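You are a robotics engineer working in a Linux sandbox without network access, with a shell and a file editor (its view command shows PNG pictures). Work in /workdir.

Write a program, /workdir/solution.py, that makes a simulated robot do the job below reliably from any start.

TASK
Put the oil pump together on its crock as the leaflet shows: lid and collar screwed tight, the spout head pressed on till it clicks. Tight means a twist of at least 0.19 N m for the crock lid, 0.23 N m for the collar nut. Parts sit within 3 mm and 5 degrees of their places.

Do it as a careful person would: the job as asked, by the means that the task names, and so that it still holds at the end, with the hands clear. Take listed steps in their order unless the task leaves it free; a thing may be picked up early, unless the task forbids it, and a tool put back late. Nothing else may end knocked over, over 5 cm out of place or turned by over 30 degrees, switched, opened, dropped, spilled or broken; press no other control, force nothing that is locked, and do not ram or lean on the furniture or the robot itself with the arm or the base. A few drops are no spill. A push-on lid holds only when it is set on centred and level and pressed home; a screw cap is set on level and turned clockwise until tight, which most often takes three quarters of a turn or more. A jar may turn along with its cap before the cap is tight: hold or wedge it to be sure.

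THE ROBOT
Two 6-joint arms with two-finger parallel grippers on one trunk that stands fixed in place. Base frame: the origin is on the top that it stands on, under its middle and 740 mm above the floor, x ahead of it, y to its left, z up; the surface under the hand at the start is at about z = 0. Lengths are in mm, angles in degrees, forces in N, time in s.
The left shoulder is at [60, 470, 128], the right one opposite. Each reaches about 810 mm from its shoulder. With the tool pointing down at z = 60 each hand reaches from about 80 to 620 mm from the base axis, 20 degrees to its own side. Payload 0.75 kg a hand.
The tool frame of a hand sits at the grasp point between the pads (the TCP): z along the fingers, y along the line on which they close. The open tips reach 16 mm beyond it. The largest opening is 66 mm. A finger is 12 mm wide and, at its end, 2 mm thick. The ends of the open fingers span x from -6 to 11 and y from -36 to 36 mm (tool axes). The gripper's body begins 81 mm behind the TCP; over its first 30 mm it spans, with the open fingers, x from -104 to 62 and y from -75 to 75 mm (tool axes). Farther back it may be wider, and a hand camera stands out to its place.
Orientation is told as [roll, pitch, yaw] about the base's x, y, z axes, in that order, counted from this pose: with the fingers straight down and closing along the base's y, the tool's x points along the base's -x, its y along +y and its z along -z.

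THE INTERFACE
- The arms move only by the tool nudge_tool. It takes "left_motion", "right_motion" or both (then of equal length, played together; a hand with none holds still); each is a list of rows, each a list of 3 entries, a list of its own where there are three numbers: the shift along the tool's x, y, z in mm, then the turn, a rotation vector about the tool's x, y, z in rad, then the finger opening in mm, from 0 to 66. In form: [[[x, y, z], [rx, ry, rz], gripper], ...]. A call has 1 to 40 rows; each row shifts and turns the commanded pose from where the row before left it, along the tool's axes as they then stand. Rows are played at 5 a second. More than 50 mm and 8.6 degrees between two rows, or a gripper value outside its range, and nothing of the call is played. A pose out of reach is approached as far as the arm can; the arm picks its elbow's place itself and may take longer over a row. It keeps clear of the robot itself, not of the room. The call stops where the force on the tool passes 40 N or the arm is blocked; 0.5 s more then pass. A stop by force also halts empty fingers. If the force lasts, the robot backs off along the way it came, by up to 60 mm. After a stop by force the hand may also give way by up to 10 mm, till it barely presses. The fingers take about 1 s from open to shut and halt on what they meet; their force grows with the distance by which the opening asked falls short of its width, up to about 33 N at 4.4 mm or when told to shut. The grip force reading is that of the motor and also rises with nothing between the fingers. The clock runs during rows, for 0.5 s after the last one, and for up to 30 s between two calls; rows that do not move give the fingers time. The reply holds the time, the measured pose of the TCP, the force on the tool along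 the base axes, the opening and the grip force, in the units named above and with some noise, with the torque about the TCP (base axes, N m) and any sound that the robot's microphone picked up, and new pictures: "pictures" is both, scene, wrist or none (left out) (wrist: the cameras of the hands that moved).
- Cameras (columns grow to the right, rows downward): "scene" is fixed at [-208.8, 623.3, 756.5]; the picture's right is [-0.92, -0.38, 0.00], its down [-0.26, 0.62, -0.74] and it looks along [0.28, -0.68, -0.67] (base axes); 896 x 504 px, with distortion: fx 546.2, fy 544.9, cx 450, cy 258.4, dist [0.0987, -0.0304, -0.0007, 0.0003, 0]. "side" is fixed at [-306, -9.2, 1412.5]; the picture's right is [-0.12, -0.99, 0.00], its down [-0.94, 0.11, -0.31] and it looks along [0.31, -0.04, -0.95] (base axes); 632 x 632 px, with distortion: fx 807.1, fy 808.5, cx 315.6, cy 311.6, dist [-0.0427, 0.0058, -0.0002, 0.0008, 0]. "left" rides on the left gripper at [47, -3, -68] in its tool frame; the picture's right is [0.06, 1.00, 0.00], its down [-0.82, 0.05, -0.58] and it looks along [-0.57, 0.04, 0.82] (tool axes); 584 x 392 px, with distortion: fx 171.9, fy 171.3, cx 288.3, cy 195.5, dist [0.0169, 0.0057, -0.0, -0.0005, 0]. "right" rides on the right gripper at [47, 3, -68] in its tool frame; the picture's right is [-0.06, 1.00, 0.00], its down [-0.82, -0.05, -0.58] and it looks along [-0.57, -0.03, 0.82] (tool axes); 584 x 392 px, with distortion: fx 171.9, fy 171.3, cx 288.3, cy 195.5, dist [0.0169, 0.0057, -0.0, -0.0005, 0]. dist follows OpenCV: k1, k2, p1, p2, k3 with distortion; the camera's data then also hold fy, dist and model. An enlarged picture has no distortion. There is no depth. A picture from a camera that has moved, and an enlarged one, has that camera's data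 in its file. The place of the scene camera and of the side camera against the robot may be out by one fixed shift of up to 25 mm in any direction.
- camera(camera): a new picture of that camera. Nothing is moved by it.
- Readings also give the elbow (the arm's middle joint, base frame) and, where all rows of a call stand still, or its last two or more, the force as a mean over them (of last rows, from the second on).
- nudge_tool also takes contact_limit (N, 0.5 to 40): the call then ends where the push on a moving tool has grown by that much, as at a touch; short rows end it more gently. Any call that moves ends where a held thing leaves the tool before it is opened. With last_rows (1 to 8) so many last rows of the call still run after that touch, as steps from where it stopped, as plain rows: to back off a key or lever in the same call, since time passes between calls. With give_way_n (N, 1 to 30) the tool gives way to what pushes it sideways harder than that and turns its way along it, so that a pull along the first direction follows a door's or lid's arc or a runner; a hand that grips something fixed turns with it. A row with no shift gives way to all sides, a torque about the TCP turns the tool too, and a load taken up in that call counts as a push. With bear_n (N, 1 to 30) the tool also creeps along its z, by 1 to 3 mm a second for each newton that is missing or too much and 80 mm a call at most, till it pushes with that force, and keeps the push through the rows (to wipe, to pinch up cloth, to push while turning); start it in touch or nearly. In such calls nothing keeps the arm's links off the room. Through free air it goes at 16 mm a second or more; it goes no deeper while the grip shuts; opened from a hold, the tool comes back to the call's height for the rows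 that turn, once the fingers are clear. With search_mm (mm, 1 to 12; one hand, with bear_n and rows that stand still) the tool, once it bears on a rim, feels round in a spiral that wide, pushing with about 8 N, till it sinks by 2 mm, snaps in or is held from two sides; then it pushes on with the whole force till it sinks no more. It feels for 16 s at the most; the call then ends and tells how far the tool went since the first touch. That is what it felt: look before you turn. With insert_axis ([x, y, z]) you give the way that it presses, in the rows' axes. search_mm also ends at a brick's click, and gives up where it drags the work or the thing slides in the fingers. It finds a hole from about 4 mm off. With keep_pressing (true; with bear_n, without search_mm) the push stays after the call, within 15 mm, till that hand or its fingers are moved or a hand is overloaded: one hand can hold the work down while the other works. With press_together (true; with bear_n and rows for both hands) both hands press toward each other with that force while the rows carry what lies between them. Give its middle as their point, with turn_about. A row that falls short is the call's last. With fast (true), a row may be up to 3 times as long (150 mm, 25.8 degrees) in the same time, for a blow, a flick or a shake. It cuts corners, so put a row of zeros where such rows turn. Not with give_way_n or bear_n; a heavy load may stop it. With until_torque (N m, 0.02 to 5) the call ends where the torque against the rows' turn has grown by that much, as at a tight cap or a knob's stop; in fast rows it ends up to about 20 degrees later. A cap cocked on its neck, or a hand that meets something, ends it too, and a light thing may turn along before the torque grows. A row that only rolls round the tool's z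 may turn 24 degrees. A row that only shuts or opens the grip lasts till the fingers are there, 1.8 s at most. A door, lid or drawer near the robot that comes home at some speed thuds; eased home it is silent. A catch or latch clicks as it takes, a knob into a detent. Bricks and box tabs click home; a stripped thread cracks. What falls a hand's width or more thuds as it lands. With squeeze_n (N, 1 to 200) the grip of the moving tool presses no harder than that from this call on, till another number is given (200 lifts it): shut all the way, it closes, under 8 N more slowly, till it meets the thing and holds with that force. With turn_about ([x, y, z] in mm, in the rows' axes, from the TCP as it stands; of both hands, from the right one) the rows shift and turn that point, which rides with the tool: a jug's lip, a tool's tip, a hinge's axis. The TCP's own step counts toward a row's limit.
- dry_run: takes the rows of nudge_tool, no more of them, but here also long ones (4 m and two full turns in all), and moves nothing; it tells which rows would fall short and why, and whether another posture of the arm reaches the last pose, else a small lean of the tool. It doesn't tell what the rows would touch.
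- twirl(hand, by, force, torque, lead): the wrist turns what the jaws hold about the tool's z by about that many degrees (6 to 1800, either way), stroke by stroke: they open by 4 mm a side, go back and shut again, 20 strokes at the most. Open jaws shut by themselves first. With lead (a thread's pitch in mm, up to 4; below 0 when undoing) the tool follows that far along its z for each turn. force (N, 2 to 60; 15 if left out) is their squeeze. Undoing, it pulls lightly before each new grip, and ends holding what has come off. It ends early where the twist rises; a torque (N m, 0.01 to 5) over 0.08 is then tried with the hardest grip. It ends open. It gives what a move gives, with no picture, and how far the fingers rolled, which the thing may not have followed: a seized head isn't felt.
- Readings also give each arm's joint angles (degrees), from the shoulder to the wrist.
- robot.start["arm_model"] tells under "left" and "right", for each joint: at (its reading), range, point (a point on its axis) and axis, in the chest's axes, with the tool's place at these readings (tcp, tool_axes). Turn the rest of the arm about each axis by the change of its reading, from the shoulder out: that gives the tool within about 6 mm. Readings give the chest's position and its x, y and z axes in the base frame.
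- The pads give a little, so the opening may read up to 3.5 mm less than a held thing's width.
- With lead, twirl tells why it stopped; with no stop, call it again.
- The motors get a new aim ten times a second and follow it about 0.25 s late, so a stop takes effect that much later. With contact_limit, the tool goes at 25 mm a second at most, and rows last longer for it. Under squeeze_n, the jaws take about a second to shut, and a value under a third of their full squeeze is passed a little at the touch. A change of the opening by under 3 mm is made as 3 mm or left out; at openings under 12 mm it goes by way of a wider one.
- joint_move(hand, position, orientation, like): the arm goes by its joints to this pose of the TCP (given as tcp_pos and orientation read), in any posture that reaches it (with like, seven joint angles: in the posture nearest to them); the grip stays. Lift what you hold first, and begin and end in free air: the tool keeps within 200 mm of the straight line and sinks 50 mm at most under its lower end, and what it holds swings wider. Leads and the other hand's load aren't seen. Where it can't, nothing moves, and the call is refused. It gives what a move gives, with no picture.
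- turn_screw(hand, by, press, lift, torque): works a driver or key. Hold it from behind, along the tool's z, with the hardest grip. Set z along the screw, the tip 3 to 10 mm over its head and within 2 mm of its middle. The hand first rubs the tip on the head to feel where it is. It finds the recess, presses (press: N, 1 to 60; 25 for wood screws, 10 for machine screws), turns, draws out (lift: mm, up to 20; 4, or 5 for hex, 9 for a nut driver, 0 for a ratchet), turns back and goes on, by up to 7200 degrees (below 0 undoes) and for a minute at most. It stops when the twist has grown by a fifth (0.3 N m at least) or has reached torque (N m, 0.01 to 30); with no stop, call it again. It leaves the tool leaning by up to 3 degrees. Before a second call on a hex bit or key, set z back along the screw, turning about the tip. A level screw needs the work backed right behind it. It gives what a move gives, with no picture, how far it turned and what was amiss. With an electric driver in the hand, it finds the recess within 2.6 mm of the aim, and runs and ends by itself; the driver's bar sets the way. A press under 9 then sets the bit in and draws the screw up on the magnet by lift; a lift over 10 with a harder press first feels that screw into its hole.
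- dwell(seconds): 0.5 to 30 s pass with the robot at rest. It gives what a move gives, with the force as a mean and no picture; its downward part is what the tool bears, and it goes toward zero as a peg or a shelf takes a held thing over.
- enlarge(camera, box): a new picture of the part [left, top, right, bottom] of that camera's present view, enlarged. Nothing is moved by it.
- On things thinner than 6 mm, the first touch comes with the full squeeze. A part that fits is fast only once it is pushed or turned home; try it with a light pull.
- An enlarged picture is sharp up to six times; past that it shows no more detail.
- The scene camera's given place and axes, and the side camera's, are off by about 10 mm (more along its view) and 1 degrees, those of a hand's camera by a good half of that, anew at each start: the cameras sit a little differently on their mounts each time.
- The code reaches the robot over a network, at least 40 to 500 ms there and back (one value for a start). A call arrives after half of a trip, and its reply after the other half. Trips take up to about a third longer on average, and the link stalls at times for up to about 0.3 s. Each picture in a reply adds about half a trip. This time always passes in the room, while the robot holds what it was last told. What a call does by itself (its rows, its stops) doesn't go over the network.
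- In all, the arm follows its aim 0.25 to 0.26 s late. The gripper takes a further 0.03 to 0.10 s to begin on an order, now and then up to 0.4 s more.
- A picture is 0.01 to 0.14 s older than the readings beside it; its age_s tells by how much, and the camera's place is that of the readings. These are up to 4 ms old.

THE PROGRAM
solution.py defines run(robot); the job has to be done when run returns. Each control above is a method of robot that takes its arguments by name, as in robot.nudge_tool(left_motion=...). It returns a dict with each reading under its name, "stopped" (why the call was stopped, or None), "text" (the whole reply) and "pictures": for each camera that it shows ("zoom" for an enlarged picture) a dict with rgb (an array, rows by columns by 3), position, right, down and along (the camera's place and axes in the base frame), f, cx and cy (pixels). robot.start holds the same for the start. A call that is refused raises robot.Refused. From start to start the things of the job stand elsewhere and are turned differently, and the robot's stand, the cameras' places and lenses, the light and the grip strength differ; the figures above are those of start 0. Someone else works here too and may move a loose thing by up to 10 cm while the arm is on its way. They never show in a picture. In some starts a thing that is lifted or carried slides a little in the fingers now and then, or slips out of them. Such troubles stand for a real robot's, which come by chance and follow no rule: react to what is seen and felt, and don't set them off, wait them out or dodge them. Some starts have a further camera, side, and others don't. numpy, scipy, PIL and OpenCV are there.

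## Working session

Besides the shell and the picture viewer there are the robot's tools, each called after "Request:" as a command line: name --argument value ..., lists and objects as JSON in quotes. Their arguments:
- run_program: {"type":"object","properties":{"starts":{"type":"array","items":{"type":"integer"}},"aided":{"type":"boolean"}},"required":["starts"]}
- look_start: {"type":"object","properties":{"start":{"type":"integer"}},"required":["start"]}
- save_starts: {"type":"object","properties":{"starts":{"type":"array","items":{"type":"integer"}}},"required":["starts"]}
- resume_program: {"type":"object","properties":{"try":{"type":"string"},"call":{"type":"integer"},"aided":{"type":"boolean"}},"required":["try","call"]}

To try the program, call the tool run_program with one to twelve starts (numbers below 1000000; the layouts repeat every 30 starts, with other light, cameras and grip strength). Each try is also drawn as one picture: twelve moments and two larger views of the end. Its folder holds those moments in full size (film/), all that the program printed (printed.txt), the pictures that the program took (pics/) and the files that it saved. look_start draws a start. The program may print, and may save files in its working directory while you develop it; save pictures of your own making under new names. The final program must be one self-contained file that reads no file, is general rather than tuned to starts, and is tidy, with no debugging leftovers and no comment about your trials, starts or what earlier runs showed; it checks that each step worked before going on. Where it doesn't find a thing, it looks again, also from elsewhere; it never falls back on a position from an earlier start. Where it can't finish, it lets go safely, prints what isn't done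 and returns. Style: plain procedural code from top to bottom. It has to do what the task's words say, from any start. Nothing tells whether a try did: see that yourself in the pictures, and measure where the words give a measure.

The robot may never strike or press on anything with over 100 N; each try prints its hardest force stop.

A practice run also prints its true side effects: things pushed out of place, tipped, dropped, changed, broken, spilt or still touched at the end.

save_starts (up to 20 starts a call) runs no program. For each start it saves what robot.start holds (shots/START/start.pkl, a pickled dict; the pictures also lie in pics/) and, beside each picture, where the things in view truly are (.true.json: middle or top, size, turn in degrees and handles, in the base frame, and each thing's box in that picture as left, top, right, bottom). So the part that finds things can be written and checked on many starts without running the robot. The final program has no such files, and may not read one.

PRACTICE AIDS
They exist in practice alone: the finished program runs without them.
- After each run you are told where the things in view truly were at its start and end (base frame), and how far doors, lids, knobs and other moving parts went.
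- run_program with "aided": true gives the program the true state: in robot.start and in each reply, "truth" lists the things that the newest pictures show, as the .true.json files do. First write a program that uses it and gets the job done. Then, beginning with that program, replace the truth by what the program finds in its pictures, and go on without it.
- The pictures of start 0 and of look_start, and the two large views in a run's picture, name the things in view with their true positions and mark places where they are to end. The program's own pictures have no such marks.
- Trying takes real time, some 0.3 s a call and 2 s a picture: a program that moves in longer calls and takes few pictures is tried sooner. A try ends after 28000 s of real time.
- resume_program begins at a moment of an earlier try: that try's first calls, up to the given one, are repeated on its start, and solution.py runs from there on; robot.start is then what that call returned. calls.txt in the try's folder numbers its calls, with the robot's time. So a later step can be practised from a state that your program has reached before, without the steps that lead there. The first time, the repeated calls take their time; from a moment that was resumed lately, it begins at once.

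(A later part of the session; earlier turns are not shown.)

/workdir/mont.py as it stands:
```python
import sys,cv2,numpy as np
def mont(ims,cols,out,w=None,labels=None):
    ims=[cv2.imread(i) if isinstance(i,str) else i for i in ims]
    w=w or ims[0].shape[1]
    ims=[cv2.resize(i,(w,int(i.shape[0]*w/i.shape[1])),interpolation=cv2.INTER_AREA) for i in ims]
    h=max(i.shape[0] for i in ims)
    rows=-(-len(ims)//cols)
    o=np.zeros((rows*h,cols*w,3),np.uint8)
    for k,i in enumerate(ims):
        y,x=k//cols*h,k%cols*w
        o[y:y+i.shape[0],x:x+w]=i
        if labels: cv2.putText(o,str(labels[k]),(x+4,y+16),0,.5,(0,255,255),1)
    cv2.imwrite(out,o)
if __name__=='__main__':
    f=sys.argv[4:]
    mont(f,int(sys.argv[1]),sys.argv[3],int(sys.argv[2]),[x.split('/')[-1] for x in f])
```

```bash
cd /workdir && ls && wc -l src/*.py && cat build.py && cat full.py && cat dev.py
```

```text
__pycache__
b2.py
b3.py
bore.py
build.py
cal6.pkl
camfit.py
camfit1.pkl
camfit3.pkl
dev.py
fing.pkl
fitlab.py
full.py
kinfit.py
lib.py
meas.py
mont.py
off.py
pics
pics.py
runs
sh.py
sheet.py
shots
sim1.py
solution.py
src
src_bak1
start0
t.py
t2.py
t3.py
t4.py
t5.py
t6.py
t7.py
t8.py
t9.py
tab.py
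v
  158 src/a_geo.py
  304 src/b_view.py
  119 src/c_shapes.py
   76 src/d_calib.py
  127 src/d_find.py
  178 src/e_move.py
  100 src/f_look.py
  149 src/g_plan.py
   79 src/h_job.py
  114 src/i_stack.py
  229 src/j_build.py
 1633 total
import glob
open('/workdir/lib.py','w').write(''.join(open(f).read() for f in sorted(glob.glob('/workdir/src/*.py'))))
import sys; sys.path.insert(0,'/workdir')
import dev, lib
from dev import *
def run(robot):
    hooks()
    try: lib.run(robot)
    except Exception: log(traceback.format_exc()); print(traceback.format_exc()[-900:])
import sys,pickle,time,os,traceback
sys.path.insert(0,'/workdir')
import lib
from lib import *
from mont import mont
np.set_printoptions(suppress=True,linewidth=220,precision=1,legacy='1.25')
NAMES={'crock lid':'lid','collar nut':'collar','spout head':'spout','pump barrel':'barrel','valve ball':'ball','pump spring':'spring','piston rod':'rod','stoneware crock':'crock','blue drying board':'blue','green drying board':'green'}
LOG=open('trace.txt','w') if '/runs/' in os.getcwd() else sys.stdout
N=[0]; Q=[False]; BEST={}
def log(*a): print('[%d]'%N[0],*a,file=LOG,flush=True)
def short(r): return ' | '.join(l for l in r['text'].split('\n') if not l.startswith(('left_','right_','chest','clock','truth','left joints allow','right joints allow')))[:400]
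class Spy:
    def __init__(s,robot):
        s.robot=robot; s.start=robot.start; s.Refused=robot.Refused; s.T={}; s.eat(robot.start); s.scene=(robot.start.get('pictures') or {}).get('scene'); s.seen=set()
    def eat(s,r):
        for t in r.get('truth',[]) or []: s.T[NAMES.get(t['name'],t['name'])]=t
    def __getattr__(s,n):
        f=getattr(s.robot,n)
        def g(**k):
            r=f(**k); N[0]+=1; s.eat(r); s.last=r
            if n=='nudge_tool':
                t=short(r)
                if r['stopped'] or any(x in t for x in('heard','short','reach','clear')): log('   !!',r['stopped'],t)
            return r
        return g
def keep(world,name):
    spy=world['robot']; pickle.dump(({k:v for k,v in world.items() if k!='robot'},spy.T,spy.scene,N[0]),open(name+'.pkl','wb')); log('KEPT',name)
def again(robot,path):
    w,T,scene,N[0]=pickle.load(open(path,'rb')); w.setdefault('clicked',False); spy=Spy(robot); spy.T={**T,**spy.T}; spy.scene=scene; w['robot']=spy
    if 'left_tcp_pos' in robot.start:
        for a in w['arms'].values(): note_readings(a,robot.start)
    return w
def draw(v,items,gamma=.7):
    im=(255*(np.clip(np.exp(v['log'])-15,0,255)/255)**gamma).astype(np.uint8)[...,::-1].copy()
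    for n,pose in items:
        A=inverse(eye_pose(v))@pose; eye=inverse(A)[:3,3]
        P=outline(SHAPES[n],eye,max(.5,7*np.linalg.norm(eye)/v['focal'][0]))[0]; L=carry(A,P)
        for u in project(v,L[L[:,2]>10]):
            if np.abs(u).max()<5000: cv2.circle(im,tuple(np.round(u*16).astype(int)),12,(255,0,255),-1,cv2.LINE_AA,4)
    return im
def peek(w,at,z=4):
    spy=w['robot']; v=make_view(spy.scene); u=project(v,carry(inverse(v['given']),np.array(at,float))); W,H=896/z,504/z
    x,y=np.clip(u[0]-W/2,0,896-W),np.clip(u[1]-H/2,0,504-H)
    r=spy.enlarge(camera='scene',box=[int(x),int(y),int(x+W),int(y+H)]); os.makedirs('s',exist_ok=True); cv2.imwrite('s/%04d.jpg'%N[0],r['pictures']['zoom']['rgb'][...,::-1])
def tr(w,*names):
    for n in names:
        t=w['robot'].T.get(n)
        if t: log('  truth',n,t['centre'],'yaw',t['yaw'],'tilt',t['tilt'],t['foot_top_z'],{k:v for k,v in t.items() if k not in('name','centre','yaw','tilt','foot_top_z','size','box')})
def hook(name):
    def deco(f):
        old=getattr(lib,name); new=lambda *a,**k:f(old,*a,**k); setattr(lib,name,new); globals()[name]=new
    return deco
def hooks():
    os.makedirs('s',exist_ok=True); os.makedirs('views',exist_ok=True); PL=open('plays.pkl','wb')
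    @hook('look')
    def _(old,w,arm,box):
        v=old(w,arm,box); v['n']=N[0]; v['items']={}
        pickle.dump((dict(v,log=None,maps={}),np.round(np.exp(v['log'])-15).astype(np.uint8),dict(w['things']),list(w['stack'])),open('views/%04d.pkl'%N[0],'wb')); return v
    @hook('refit')
    def _(old,views,parts,about,dev,reaches,hiders=()):
        c,s=old(views,parts,about,dev,reaches,hiders)
        if len(views)==1:
            v=views[0]; key=(v['n'],parts[-1][0],len(parts))
            if s<BEST.get(key,0):
                if not Q[0]: log('  (fit)',key[1],step_of(inverse(about)@c@about),'%.2f'%s)
                return c,s
            BEST[key]=s; v['items'].update({n:c@p for n,p in parts}); im=draw(v,v['items'].items()); cv2.putText(im,str(v['n']),(4,16),0,.5,(0,0,255),1); cv2.imwrite('s/%04d.jpg'%v['n'],im)
            log('  fit','+'.join(n for n,p in parts),step_of(inverse(about)@c@about),'%.2f'%s,'at',(c@parts[-1][1])[:3,3])
        return c,s
    @hook('fit_resting')
    def _(old,w,views,name,pose,reaches):
        s,p=old(w,views,name,pose,reaches)
        if len(views)<=3: log('  score',name,len(views),'%.2f'%s,p[:3,3],'tilt %.0f'%angle(p[:3,2],UP))
        return s,p
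    @hook('plan_grasp')
    def _(old,w,arm,name):
        t=time.process_time(); o=old(w,arm,name); log('plan',name,'price %.1f'%o['price'],'rest',None if o['rest'] is None else round(o['rest'][2,2],1),'depth %.0f'%carry(o['held'],o['height']*UP)[2],'lean %.0f'%angle(o['held'][:3,2],-UP),'tilt %.0f'%angle(o['tool'][:3,2],-UP),o['height'],o['opening'],reading_for(arm,o['tool']),'%.1fs'%(time.process_time()-t)); return o
    J=[]
    @hook('jog')
    def _(old,w,arm,change):
        r=old(w,arm,change); J.append((true_tool(arm),arm['force'].copy())); return r
    @hook('settle')
    def _(old,w,arm,goal,held,across,along):
        J.clear(); m=miss(arm,goal,held)
        try: old(w,arm,goal,held,across,along)
        finally: log('  settle',len(J),m[3:],'->',miss(arm,goal,held))
    @hook('glide')
    def _(old,w,arm,begin,end,held,stride):
        J.clear(); ok=old(w,arm,begin,end,held,stride); way=end[:3,3]-begin[:3,3]; n=max(1,int(np.ceil(np.linalg.norm(way)/stride))); lag=[];lat=[]
        for k,(T,F) in enumerate(J[:n]):
            d=begin[:3,3]+way*(k+1)/n-(T@held)[:3,3]; lag.append(d@unit(way)); lat.append(np.linalg.norm(d-lag[-1]*unit(way)))
        log('  glide',ok,'%.0f->%.0f now %.1f'%(begin[2,3],end[2,3],(true_tool(arm)@held)[2,3]),'lag',np.array(lag),'lat %.1f'%max(lat),'Fz',[int(F[2]) for T,F in J]); return ok
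    @hook('set_grip')
    def _(old,w,arm,opening,*a):
        old(w,arm,opening,*a); log('  grip',opening,'->',arm['width'],w['robot'].last[arm['name']+'_grasp_force'])
    @hook('screw')
    def _(old,w,arm,deg,**k):
        j=arm['joints'][5]; t,s=old(w,arm,deg,**k); log('  screw %.1f did %.1f twist %.2f'%(deg,j-arm['joints'][5],t),true_tool(arm)[:3,3],'F',arm['force']); return t,s
    @hook('mount')
    def _(old,w,name):
        keep(w,'w_%s_%d'%(name,N[0])); log('=====',name)
        try: old(w,name)
        except Exception as e: log('  EXC',repr(e)); raise
        finally: tr(w,name,'crock')
    @hook('is_on_stack')
    def _(old,w,arm,name):
        Q[0]=name=='spout'; r=old(w,arm,name); Q[0]=False; log('  on_stack',name,r,off_seat(w,name)); tr(w,name); return r
    @hook('bore_contrast')
    def _(old,w,arm):
        r=old(w,arm); log('  bore %.2f'%r); return r
    @hook('share_found')
    def _(old,s):
        r=old(s)
        if len(s)>30: log('  calibration support %.2f'%r)
        return r
    @hook('play')
    def _(old,w,rows,**k):
        b={h:(w['arms'][h]['joints'].copy(),w['arms'][h]['read'].copy(),w['arms'][h]['lag'].copy()) for h in rows}
        r=old(w,rows,**k)
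        pickle.dump((N[0],rows,k,b,{h:(w['arms'][h]['joints'].copy(),w['arms'][h]['read'].copy(),w['arms'][h]['force'].copy()) for h in rows},r['stopped']),PL); PL.flush()
        if 'bear_n' in k and not any(any(x[1]) for x in list(rows.values())[0]):
            a=w['arms'][list(rows)[0]]; log('  bear',k['bear_n'],true_tool(a)[:3,3],a['force'],w['clicked'])
        return r
    @hook('new_world')
    def _(old,robot):
        w=old(robot); w['robot']=Spy(robot); return w
```

```bash
cd /workdir && cat src/a_geo.py src/b_view.py src/c_shapes.py
```

```text
import re

import cv2
import numpy as np
from scipy.spatial.transform import Rotation

UP = np.array([0.0, 0.0, 1.0])
SIDE = {"left": 1, "right": -1}
OTHER = {"left": "right", "right": "left"}


class Mishap(Exception):
    """A step that did not work."""


# ---------------------------------------------------------------- geometry

def unit(v):
    return np.asarray(v, float) / (np.linalg.norm(v, axis=-1, keepdims=True) + 1e-12)


def angle(a, b):
    return np.degrees(np.arccos(np.clip(unit(a) @ unit(b), -1, 1)))


def heading(degrees):
    return np.array([np.cos(np.radians(degrees)), np.sin(np.radians(degrees)), 0.0])


def bearing(v):
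    return np.degrees(np.arctan2(v[1], v[0]))


def wrap(degrees):
    return (degrees + 180) % 360 - 180


def frame(position=(0, 0, 0), rotation=None):
    pose = np.eye(4)
    pose[:3, 3] = position
    if rotation is not None:
        pose[:3, :3] = rotation
    return pose


def turn(vector):
    """The rotation matrix of a rotation vector in degrees."""
    return cv2.Rodrigues(np.radians(np.asarray(vector, float)))[0]


def turn_of(rotation):
    return np.degrees(Rotation.from_matrix(rotation).as_rotvec())


def turn_onto(a, b):
    """The shortest rotation that takes direction a to direction b."""
    return turn(unit(np.cross(a, b)) * angle(a, b))


def step(six):
    """A pose from a rotation vector and a shift."""
    return frame(six[3:6], turn(six[:3]))


def step_of(pose):
    return np.r_[turn_of(pose[:3, :3]), pose[:3, 3]]


def inverse(pose):
    return frame(-pose[:3, :3].T @ pose[:3, 3], pose[:3, :3].T)


def carry(pose, points):
    return np.asarray(points, float) @ pose[:3, :3].T + pose[:3, 3]


def shifted(pose, shift):
    return frame(shift) @ pose


def pointing(z, x):
    """Axes with the given z, and with x as near to the given one as can be."""
    z = unit(z)
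    y = unit(np.cross(z, x))
    return np.c_[np.cross(y, z), y, z]


def tool_down(position, yaw, lean=0.0):
    """A tool pose with the fingers down, turned by yaw; lean tips them toward the camera's side."""
    return frame(position, turn([0, 0, yaw]) @ turn([0, 180 + lean, 0]))


# ---------------------------------------------------------------- arm kinematics

def make_arm(start, hand):
    """The state of one arm: its geometry, its calibration and what it was last told."""
    model = start["arm_model"][hand]
    points = np.array(model["point"], float)
    upper, fore = points[3] - points[1], points[5] - points[3]
    picture = start["pictures"][hand]
    arm = {"name": hand, "side": SIDE[hand], "grip": 66.0, "load": None, "cast": np.zeros(3, np.float32),
           "shoulder": points[1] + start["chest position"],
           "links": np.linalg.norm([upper, fore, model["tcp"] - points[5]], axis=1),
           "crook": angle(upper, UP) * np.sign(upper[:2] @ fore[:2]) - model["at"][1],
           "limits": np.array(model["range"], float)[[0, 1, 3, 4, 5, 6]],
           "lag": np.zeros(6), "offsets": np.zeros(6), "mount_error": np.zeros(6), "bias": np.zeros(3)}
    arm["lens"] = {"focal": picture["f"], "centre": np.array([picture["cx"], picture["cy"]]), "dist": None,
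                   "size": np.array(picture["rgb"].shape[1::-1])}
    note_readings(arm, start)
    camera = camera_pose(picture)
    arm["mount"] = frame([47.2, -2.85 * SIDE[hand], -68.1], arm["read"][:3, :3].T @ camera[:3, :3])
    arm["bias"] = arm["read"][:3, 3] - (camera @ inverse(arm["mount"]))[:3, 3]
    note_readings(arm, start)
    return arm


def note_readings(arm, reply):
    hand = arm["name"]
    rotation = Rotation.from_euler("xyz", reply[hand + "_orientation"], degrees=True).as_matrix()
    arm["read"] = frame(reply[hand + "_tcp_pos"] - arm["bias"], rotation @ turn([0, 180, 0]))
    arm["joints"] = joints_for(arm, arm["read"], np.array(reply[hand + "_joint angles"])[[0, 1, 3, 4, 5, 6]])
    arm["width"] = reply[hand + "_gripper_width"]
    arm["force"] = np.array(reply[hand + "_force"], float)


def arm_points(arm, joints):
    """The elbow, the wrist and the tool's pose at these joint angles."""
    mirror = -arm["side"]
    upper, fore, hand = arm["links"]
    base = turn([0, 0, mirror * joints[0]])
    forearm = base @ turn([0, joints[1] + joints[2], 0])
    elbow = arm["shoulder"] + upper * (base @ turn([0, joints[1] + arm["crook"], 0]))[:, 2]
    wrist = elbow + fore * forearm[:, 2]
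    tool = forearm @ turn([0, 0, mirror * joints[3]]) @ turn([0, joints[4], 0]) @ turn([0, 0, mirror * joints[5]])
    return elbow, wrist, frame(wrist + hand * tool[:, 2], tool)


def joints_for(arm, pose, near=None):
    """The joint angles for a tool pose, with the wrist bent down unless near says otherwise."""
    mirror = -arm["side"]
    upper, fore, hand = arm["links"]
    wrist = pose[:3, 3] - hand * pose[:3, 2] - arm["shoulder"]
    reach = np.linalg.norm(wrist)
    corner = np.degrees(np.arccos(np.clip([(upper ** 2 + reach ** 2 - fore ** 2) / (2 * upper * reach),
                                           (reach ** 2 - upper ** 2 - fore ** 2) / (2 * upper * fore)], -1, 1)))
    lift = angle(wrist, UP) - corner[0] - arm["crook"]
    bend = corner[1] + arm["crook"]
    rest = (turn([0, 0, bearing(wrist)]) @ turn([0, lift + bend, 0])).T @ pose[:3, :3]
    joints = np.array([mirror * bearing(wrist), lift, bend, mirror * bearing(rest[:, 2]), angle(rest[:, 2], UP),
                       mirror * bearing([-rest[2, 0], rest[2, 1]])])
    if near is not None and abs(wrap(joints[3] - near[3])) > 90:
        joints[3:] = wrap(joints[3] + 180), -joints[4], wrap(joints[5] + 180)
    return joints


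def true_tool(arm, joints=None):
    """Where the tool truly is at these readings of the joints."""
    return arm_points(arm, (arm["joints"] if joints is None else joints) + arm["offsets"])[2]


# ---------------------------------------------------------------- pictures

def camera_pose(picture):
    return frame(picture["position"], pointing(picture["along"], picture["right"]))


def make_view(picture, arm=None):
    """A picture with its lens and, from a hand's camera, the arm's state when it was taken."""
    view = {"log": np.log(picture["rgb"].astype(np.float32) + 15), "given": camera_pose(picture), "maps": {},
            "focal": np.array([picture["f"], picture.get("fy", picture["f"])], float),
            "centre": np.array([picture["cx"], picture["cy"]], float), "dist": picture.get("dist"),
            "arm": arm, "width": None, "slack": np.zeros(6)}
    if arm is not None:
        view["joints"] = joints_for(arm, view["given"] @ inverse(arm["mount"]), arm["joints"])
        view["width"] = arm["width"]
    return view


def camera_on_tool(arm):
    return arm["mount"] @ step(arm["mount_error"])


def eye_pose(view):
    """The calibrated pose of a view's camera."""
    if view["arm"] is None:
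        return view["given"] @ step(view["slack"])
    return true_tool(view["arm"], view["joints"] + view["slack"]) @ camera_on_tool(view["arm"])


def project(view, points):
    """The pixels of points that are given in the camera's frame."""
    xy = points[..., :2] / np.maximum(points[..., 2:], 1.0)
    if view["dist"] is not None:
        k1, k2, p1, p2, k3 = view["dist"]
        x, y = xy[..., 0], xy[..., 1]
        r2 = np.minimum(x * x + y * y, 2.0 if view["arm"] is None else 5.0)
        xy = xy * (1 + r2 * (k1 + r2 * (k2 + r2 * k3)))[..., None] + np.stack(
            [2 * p1 * x * y + p2 * (r2 + 2 * x * x), p1 * (r2 + 2 * y * y) + 2 * p2 * x * y], -1)
    return xy * view["focal"] + view["centre"]


def sample(image, pixels):
    """The image at these pixels; zero outside it."""
    pixels = np.clip(pixels, -9, 9999).astype(np.float32)
    count = pixels.size // 2
    grid = np.pad(pixels.reshape(-1, 2), ((0, 256 - count % 256), (0, 0))).reshape(-1, 256, 2)
    values = cv2.remap(image, grid, None, cv2.INTER_LINEAR).reshape((-1,) + image.shape[2:])
    return values[:count].reshape(pixels.shape[:-1] + image.shape[2:])


def ramp(values, low, high):
    return np.clip((values - low) / (high - low), 0, 1).astype(np.float32)


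def free_map(view):
    """1 where the picture shows the room, 0 where the hand's own fingers are."""
    free = np.ones(view["log"].shape[:2], np.uint8)
    if view["width"] is not None:
        tool = inverse(camera_on_tool(view["arm"]))
        for sign in (-1, 1):
            corners = (FINGER + [0, view["width"] / 2, 0]) * [1, sign, 1]
            pixels = project(dict(view, dist=None), carry(tool, corners))
            cv2.fillConvexPoly(free, cv2.convexHull(np.clip(pixels, -9000, 9000).astype(np.int32)), 0)
    return cv2.erode(free, np.ones((7, 7)), borderValue=0).astype(np.float32)


def colour_map(view, kind):
    """How much each pixel looks like the given kind of surface, from 0 to 1."""
    red, green, blue = np.moveaxis(layer(view, "log", 0.8) - view["arm"]["cast"], -1, 0)
    if kind == "green":
        return ramp(green - red, -0.15, 0.3) * ramp(green - blue, -0.05, 0.1)
    if kind == "blue":
        return ramp(blue - red, -0.25, 0.45) * ramp(blue - green, -0.15, 0.05)
    if kind == "red":
        return ramp(red - green, 0.35, 0.7)
    if kind == "grey":
        return ramp(np.abs(red - blue) + np.abs(2 * green - red - blue), 0.32, 0.08)
    return (np.float32(5.6) - np.maximum(np.maximum(red, green), blue)) / 2


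def grain_map(view):
    """The direction and the strength of the edge at each pixel, as the three entries of a tensor."""
    dx, dy = (cv2.Sobel(layer(view, "log", 0.8), -1, *order) / 8 for order in ((1, 0), (0, 1)))
    tensor = np.stack([dx * dx, dx * dy, dy * dy], -1).sum(2)
    return tensor * (layer(view, "free") / (tensor[..., 0] + tensor[..., 2] + 0.05 ** 2))[..., None]


def layer(view, kind, blur=0.0):
    """A map that is derived from a picture, kept for further use."""
    key = (kind, round(blur, 1))
    if key not in view["maps"]:
        if blur > 0:
            view["maps"][key] = cv2.GaussianBlur(layer(view, kind), (0, 0), key[1])
        elif kind == "log":
            return view["log"]
        else:
            view["maps"][key] = free_map(view) if kind == "free" else grain_map(view) if kind == "grain" else colour_map(view, kind)
    return view["maps"][key]


# ---------------------------------------------------------------- outlines of the things

def lathe(profile, faint=()):
    """A solid of revolution from its section (radius, height); the circles in faint show no edge."""
    profile = np.array(profile, float)
    inside = np.zeros((int(profile[:, 1].max() * 4) + 9, int(profile[:, 0].max() * 4) + 5), np.uint8)
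    cv2.fillPoly(inside, [np.round((profile + [0, 1]) * 64).astype(np.int32)], 1, shift=4)
    inside = cv2.erode(inside, np.ones((3, 3), np.uint8), borderType=cv2.BORDER_REPLICATE) > 0
    drums = [(max(r0, r1), z0, z1) for (r0, z0), (r1, z1) in zip(profile, profile[1:]) if z1 > z0]
    return {"kind": "lathe", "profile": profile, "faint": faint, "inside": inside, "drums": drums, "cue": "log",
            "bounds": profile.max(0), "size": float(np.hypot(2 * profile[:, 0].max(), profile[:, 1].max()))}


def hidden_by(shape, points, eye):
    """Which points lie behind or in a solid of revolution; all in the solid's frame."""
    way = unit(eye - points)
    nearest = np.maximum(-((points - [0, 0, shape["profile"][:, 1].max() / 2]) * way).sum(1) - shape["size"] / 2, 0)
    distance = nearest[:, None] + np.r_[np.arange(0.8, 6, 0.8), np.arange(6, shape["size"], 2.0)]
    ray = points[:, None] + way[:, None] * distance[..., None]
    rows, columns = shape["inside"].shape
    row = np.clip((ray[..., 2] * 4 + 4.5).astype(int), 0, rows - 1)
    column = np.clip((np.hypot(ray[..., 0], ray[..., 1]) * 4 + 0.5).astype(int), 0, columns - 1)
    return shape["inside"][row, column].any(1)


def lathe_outline(shape, eye, gap):
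    """The circles and the flanks of a solid of revolution that can be seen from the eye."""
    profile, points, tangents = shape["profile"], [], []
    for index, (radius, height) in enumerate(profile):
        if radius > 0 and index not in shape["faint"]:
            around = np.linspace(0, 2 * np.pi, max(16, int(2 * np.pi * radius / gap)), endpoint=False)
            points.append(np.c_[radius * np.cos(around), radius * np.sin(around), height + 0 * around])
            tangents.append(np.c_[-np.sin(around), np.cos(around), 0 * around])
    for (r0, z0), (r1, z1) in zip(profile[:-1], profile[1:]):
        if z1 - z0 < 2:
            continue
        cosine = (r0 + (r1 - r0) / (z1 - z0) * (eye[2] - z0)) / (np.hypot(eye[0], eye[1]) + 1e-6)
        if abs(cosine) < 1:
            count = max(1, int((z1 - z0) / gap * np.hypot(*unit(eye - [0, 0, z0])[:2])))
            for sign in (-1, 1):
                out = heading(bearing(eye) + sign * np.degrees(np.arccos(cosine)))
                along = (r1 - r0) * out + (z1 - z0) * UP
                points.append(r0 * out + z0 * UP + np.outer((np.arange(count) + 0.5) / count, along))
                tangents.append(np.tile(unit(along), (count, 1)))
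    points, tangents = np.vstack(points), np.vstack(tangents)
    seen = ~hidden_by(shape, points, eye)
    return points[seen], tangents[seen]


def board_outline(shape, eye, gap):
    """A board's outline against the table, counterclockwise; its edges are rounded."""
    points, tangents = [], []
    for index in range(4):
        out, along = heading(90 * index), heading(90 * index + 90)
        half, length = shape["half"][index % 2] - BOARD_ROUNDING, shape["half"][1 - index % 2] - 6
        height = BOARD_ROUNDING if eye @ out > half else BOARD_TOP - BOARD_ROUNDING
        middle = half * out + height * UP
        middle = middle + BOARD_ROUNDING * unit(np.cross(along, eye - middle))
        steps = np.arange(-length, length, 2 * gap)
        points.append(middle + np.outer(steps, along))
        tangents.append(np.tile(along, (len(steps), 1)))
    return np.vstack(points), np.vstack(tangents)


def along_lines(lines, gap):
    """Points and directions along straight lines, each given by its two ends."""
    counts = [max(1, int(np.linalg.norm(end - begin) / gap)) for begin, end in lines]
    return (np.vstack([begin + np.outer((np.arange(n) + 0.5) / n, end - begin) for (begin, end), n in zip(lines, counts)]),
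            np.vstack([np.tile(unit(end - begin), (n, 1)) for (begin, end), n in zip(lines, counts)]))


def finger_outline(shape, gap):
    """The edges of both fingers that the hand's camera sees against the room, counterclockwise."""
    corners = FINGER + [0, shape["width"] / 2, 0]
    chain = np.array([0.6 * corners[2] + 0.4 * corners[6], corners[2], corners[0], corners[1],
                      0.6 * corners[1] + 0.4 * corners[5]])
    mirrored = chain[::-1] * [1, -1, 1]
    return along_lines(list(zip(chain[:-1], chain[1:])) + list(zip(mirrored[:-1], mirrored[1:])), gap)


def leaflet_outline(shape, gap):
    """The foot of the leaflet's face and the lower part of its sides."""
    left, right = np.array([[0, shape["half"], 0], [0, -shape["half"], 0.0]])
    return along_lines([(left + 0.4 * shape["rise"], left), (left, right), (right, right + 0.4 * shape["rise"])], gap)


def ball_outline(shape, eye, gap):
    """The rim of a disc that faces the eye."""
    radius, height = shape["disc"]
    axes = pointing(eye - height * UP, [1, 0.1, 0])
    rim = np.array([heading(degrees) for degrees in range(0, 360, 12)])
    return height * UP + radius * rim @ axes.T, np.cross(UP, rim) @ axes.T


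def tube_outline(shape, eye, gap):
    """The flanks of the spout's tube."""
    lines = []
    for begin, end in zip(shape["tube"][:-1], shape["tube"][1:]):
        aside = shape["bore"] * unit(np.cross(end - begin, eye - begin))
        lines += [(begin + aside, end + aside), (end - aside, begin - aside)]
    points, tangents = along_lines(lines, gap)
    seen = ~hidden_by(shape, points, eye)
    return points[seen], tangents[seen]


def outline(shape, eye, gap):
    """Points on a thing's visible edges and the edges' directions, in the thing's frame."""
    if shape["kind"] == "board":
        return board_outline(shape, eye, gap)
    if shape["kind"] == "fingers":
        return finger_outline(shape, gap)
    if shape["kind"] == "leaflet":
        return leaflet_outline(shape, gap)
    if shape["kind"] == "ball":
        return ball_outline(shape, eye, gap)
    parts = [lathe_outline(shape, eye, gap)] + ([tube_outline(shape, eye, gap)] if "tube" in shape else [])
    return np.vstack([part[0] for part in parts]), np.vstack([part[1] for part in parts])


# ---------------------------------------------------------------- fitting outlines to pictures

def edge_profiles(view, shape, seen_at, reach, hiders=()):
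    """The edge strength across a thing's outline, as far as reach (mm) to either side of it.

    The hiders are shapes that may be in front of it, with their poses in its frame."""
    eye = inverse(seen_at)[:3, 3]
    pixel = np.linalg.norm(eye) / view["focal"][0]
    points, tangents = outline(shape, eye, max(1.0, 4 * pixel, reach / 3))
    local = carry(seen_at, points)
    pixels = project(view, local)
    keep = (local[:, 2] > 15) & (sample(layer(view, "free"), pixels) > 0.99)
    for other, other_at in hiders:
        keep[keep] = ~hidden_by(other, carry(inverse(other_at), points[keep]), carry(inverse(other_at), eye))
    if keep.sum() < 6:
        return None
    points, tangents, local, pixels = points[keep], tangents[keep], local[keep], pixels[keep]
    motion = np.stack([project(view, local + 0.1 * axis) - pixels for axis in seen_at[:3, :3].T], 1) * 10
    along = unit(np.einsum("nk,nkj->nj", tangents, motion))
    across = np.c_[-along[:, 1], along[:, 0]]
    pull = np.einsum("nkj,nj->nk", motion, across)
    scale = np.median(np.linalg.norm(pull, axis=1))
    spacing = max(0.5, max(reach * scale, 3.0) / 12)
    offsets = np.arange(-25, 26) * spacing
    image = layer(view, shape["cue"], 2 ** np.round(np.log2(max(spacing, 1.0))) * 0.8)
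    lines = pixels[:, None] + across[:, None] * offsets[:, None]
    values = sum(sample(image, lines + shift * along[:, None]) for shift in (-1.7, 0, 1.7)) / 3
    change = values[:, 2:] - values[:, :-2]
    strength = np.linalg.norm(change, axis=2) if change.ndim == 3 else np.maximum(-0.3 * change, 0)
    strength *= sample(layer(view, "free"), lines)[:, 1:-1] > 0.99
    before, peak, after = strength[:, :-2], strength[:, 1:-1], strength[:, 2:]
    is_peak = (peak > before) & (peak >= after) & (before > 0) & (after > 0)
    places = offsets[2:-2] + spacing * 0.5 * (before - after) / np.minimum(before - 2 * peak + after, -1e-9) * is_peak
    return {"jacobian": np.c_[np.radians(np.cross(points, pull)), pull], "places": places, "pixels": pixels,
            "worth": is_peak * peak ** 2 / (peak ** 2 + 0.035 ** 2), "spread": max(reach * scale, 1.2),
            "noise": max(0.5, 0.15 * scale, 0.2 * reach * scale), "points": points, "across": across}


def nearest_edges(edges, moved, spread):
    """For each outline point, the place and the weight of the edge that suits it best."""
    weights = edges["worth"] * np.exp(-0.5 * ((edges["places"] - moved[:, None]) / spread) ** 2)
    rows, best = np.arange(len(moved)), weights.argmax(1)
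    return edges["places"][rows, best], weights[rows, best]


def fit_edges(pairs, place, deviations, reaches, values=None):
    """Finds the values with which the things' outlines lie on the pictures' edges.

    pairs lists (view, shape, hiders), and place(values) gives each shape's pose in its view's
    camera. The values are drawn toward zero by their standard deviations. Returns the values
    and, for each pair, the share of the outline that found an edge and the count of its points."""
    deviations = np.asarray(deviations, float)
    values = np.zeros(len(deviations)) if values is None else values.copy()
    for reach in reaches:
        poses = place(values)
        back = [inverse(pose) for pose in poses]
        slopes = np.zeros((len(pairs), 6, len(values)))
        for index in range(len(values)):
            moved = np.array(back) @ np.array(place(values + 1e-3 * (np.arange(len(values)) == index)))
            slopes[:, :3, index] = np.degrees(moved[:, [2, 0, 1], [1, 2, 0]]) * 1e3
            slopes[:, 3:, index] = moved[:, :3, 3] * 1e3
        found = [edge_profiles(view, shape, pose, reach * shape.get("closeness", 1), hiders)
                 for (view, shape, hiders), pose in zip(pairs, poses)]
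        change, support = np.zeros(len(values)), np.zeros((len(pairs), 2))
        for narrowing in (1.0, 0.85, 0.7, 0.6, 0.5, 0.5):
            matrix, vector = np.diag(deviations ** -2), -values / deviations ** 2
            for index, (edges, slope) in enumerate(zip(found, slopes)):
                if edges is not None:
                    jacobian = edges["jacobian"]
                    places, weights = nearest_edges(edges, jacobian @ (slope @ change), edges["spread"] * narrowing)
                    support[index] = weights.mean(), len(weights)
                    weighted = jacobian.T * weights / edges["noise"] ** 2
                    matrix += slope.T @ (weighted @ jacobian) @ slope
                    vector += slope.T @ (weighted @ places)
            change = np.linalg.solve(matrix, vector)
        values += change
    place(values)
    return values, support


def share_found(support):
    """The share of all outline points of a fit that found an edge."""
    return support[:, 0] @ support[:, 1] / (support[:, 1].sum() + 5)


# ---------------------------------------------------------------- the things and the gripper

BOARD_TOP, BOARD_ROUNDING = 8.0, 1.5
FINGER = np.array([[8.5, 0, 16], [-1.4, 0, 16], [8.5, 1.56, 16], [-1.4, 1.56, 16],
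                   [22.7, 0, -55], [-14, 0, -55], [22.7, 33.1, -55], [-14, 33.1, -55]])
SHAPES = {
    "blue": {"kind": "board", "half": (130, 100), "cue": "blue", "colour": (-0.25, 0.01, 0.24), "holders": []},
    "green": {"kind": "board", "half": (120, 90), "cue": "green", "colour": (-0.15, 0.18, -0.03),
              "holders": [(-50, -40, 16.5, 20), (65, 45, 16.5, 18), (-50, 45, 11, 11.5), (65, -40, 20.5, 30)]},
    "leaflet": {"kind": "leaflet", "half": 210, "rise": np.array([134.0, 0, 265]), "depth": 193, "cue": "log",
                "bounds": (60, 0)},
    "crock": lathe([(0, 0), (54, 0), (54, 3), (58, 5), (58, 82), (55.2, 89.2), (45.8, 92.8), (46.2, 106), (44.2, 108),
                    (40, 108), (39, 89.5), (50, 80), (50, 10), (0, 10)], (1, 2, 11, 12)),
    "lid": lathe([(47, 0), (51, 0), (51.3, 14.4), (50.9, 17.5), (27.2, 18), (26.9, 33), (20.5, 32.5), (20.6, 44.9),
                  (19.6, 46), (17.4, 46), (17.7, 36), (17, 12), (47, 12)], (0, 11, 12)),
    "collar": lathe([(21, 0), (25.2, 0), (25.2, 22.5), (8.2, 22.5), (6.6, 20.7), (6.6, 18.7), (21, 18)], (0, 6)),
    "barrel": lathe([(0, 0), (12.6, 0), (15.6, 4), (15.6, 112.5), (20, 112.5), (20, 120), (13.7, 120), (12.4, 116),
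                     (12.4, 10), (0, 10)], (8,)),
    "rod": lathe([(0, 0), (12, 0), (12, 14), (6, 14), (6, 92), (4.5, 95), (0, 95)], (1,)),
    "spring": lathe([(9.9, 1), (11.5, 1), (11.5, 51), (9.9, 51)], (0,)),
    "ball": dict(lathe([(0, 0), (6.4, 2.6), (9, 9), (6.4, 15.4), (0, 18)]), kind="ball", cue="grey", disc=(6.5, 12)),
    "spout": dict(lathe([(0, 0), (17.7, 0), (17.7, 13.8), (22, 20), (22, 29), (18, 33), (0, 33)]),
                  tube=np.array([[22, 0, 24], [69.7, 0, 24], [79.4, 0, 9.2]]), bore=4.3),
}
# At rest, the ball's rim mirrors the table and only the grey disc inside it stands out; in the fingers its rim shows.
SHAPES["held ball"] = dict(SHAPES["ball"], cue="log", disc=(9, 9))

# The parts in the leaflet's order: the height at which each ends up, what it goes into or over, and how far it must
# have gone past the top of that before it is let go.
STEPS = {"lid": (94, "crock", 3.5), "barrel": (28, "lid", 8), "ball": (31, "barrel", -9), "spring": (52, "barrel", 7),
         "rod": (104, "barrel", 7), "collar": (131, "rod", 56), "spout": (185, "rod", 6)}
TWIST, PITCH = {"lid": 0.19, "collar": 0.23}, {"lid": 4, "collar": 3}
SQUEEZE = {"lid": 200, "barrel": 22, "ball": 12, "spring": 20, "rod": 25, "collar": 200, "spout": 200}
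ON_BLUE, ON_GREEN = ("spout", "lid", "collar"), ("barrel", "rod", "spring", "ball")
INSIDE = ("ball", "spring")
SPOUT_YAW = 180
HOVER = 7

# The ways in which a thing may rest: its roll, its pitch, the height of its middle and the yaws worth trying.
ALL_ROUND = range(0, 360, 10)
RESTS = {
    "leaflet": [(0, 0, 0, range(-30, 31, 2))],
    "crock": [(0, 0, 54, [0])],
    "lid": [(0, 0, 23, [0])],
    "lid on the crock": [(0, 0, 117, [0])],
    "collar": [(0, 0, 11, [0])],
    "ball": [(0, 0, 9, [0])],
    "barrel": [(0, 0, 60, [0]), (0, 88, 15, ALL_ROUND)],
    "rod": [(0, 0, 47.5, [0]), (0, 94, 9, ALL_ROUND)],
    "spring": [(0, 0, 25.5, [0]), (0, 90, 11.5, range(0, 180, 10))],
    "spout": [(0, 0, 16.5, ALL_ROUND), (80, 0, 20, ALL_ROUND), (-80, 0, 20, ALL_ROUND)],
}


def middle_of(name):
    return frame(SHAPES[name]["bounds"][1] / 2 * UP)


def centre_of(name, pose):
    return (pose @ middle_of(name))[:3, 3]


def top_of(name, pose):
    return carry(pose, SHAPES[name]["bounds"][1] * UP)


def is_lying(pose):
    return pose[2, 2] < 0.8


def end_for_end(name):
    return middle_of(name) @ step([180, 0, 0, 0, 0, 0]) @ inverse(middle_of(name))


def around(name, pose, margin=0):
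    """Points that enclose a thing with a margin."""
    radius, height = SHAPES[name]["bounds"]
    ring = np.array([(radius + margin) * heading(degrees) for degrees in range(0, 360, 30)])
    return carry(pose, np.vstack([ring + z * UP for z in np.linspace(0, height, 5)] + [SHAPES[name].get("tube", ring)]))


def off_drum(points, radius, bottom, top):
    """The distance of points from an upright cylinder; below zero inside it."""
    out = np.hypot(points[..., 0], points[..., 1]) - radius
    over = np.maximum(points[..., 2] - top, bottom - points[..., 2])
    return np.hypot(np.maximum(out, 0), np.maximum(over, 0)) + np.minimum(np.maximum(out, over), 0)


def off_line(points, begin, end):
    share = np.clip((points - begin) @ (end - begin) / np.sum((end - begin) ** 2), 0, 1)
    return np.linalg.norm(points - begin - share[..., None] * (end - begin), axis=-1)


def off_thing(points, name, pose):
    """The distance of points from a thing."""
    shape, local = SHAPES[name], carry(inverse(pose), points)
    x, y, z = np.moveaxis(local, -1, 0)
    if shape["kind"] == "board":
        gaps = [np.maximum(np.maximum(abs(x) - shape["half"][0], abs(y) - shape["half"][1]), z - BOARD_TOP)]
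        gaps += [off_drum(local - [hx, hy, 0], radius, 0, top) for hx, hy, radius, top in shape["holders"]]
    elif shape["kind"] == "leaflet":
        front = local @ unit(np.cross(shape["rise"], [0, 1, 0]))
        gaps = [np.max([front, abs(y) - shape["half"], x - shape["depth"], z - shape["rise"][2]], 0)]
    else:
        gaps = [off_drum(local, *drum) for drum in shape["drums"]]
    if "tube" in shape:
        gaps += [off_line(local, *ends) - shape["bore"] for ends in zip(shape["tube"], shape["tube"][1:])]
    return np.min(gaps, 0)


def off_robot(points, spread=0):
    """The distance of points from the camera mast and the arms' bases, these made wider by spread."""
    gaps = [off_drum(points, 50, 0, 60), off_line(points, np.zeros(3), np.array([-330.0, 0, 1200])) - 30]
    for side in (-1, 1):
        local = points - [60, 470 * side, 0]
        gaps += [off_drum(local, 100 + spread, 0, 42 + spread), off_drum(local, 52 + spread, 0, 120 + spread)]
    return np.min(gaps, 0)
```

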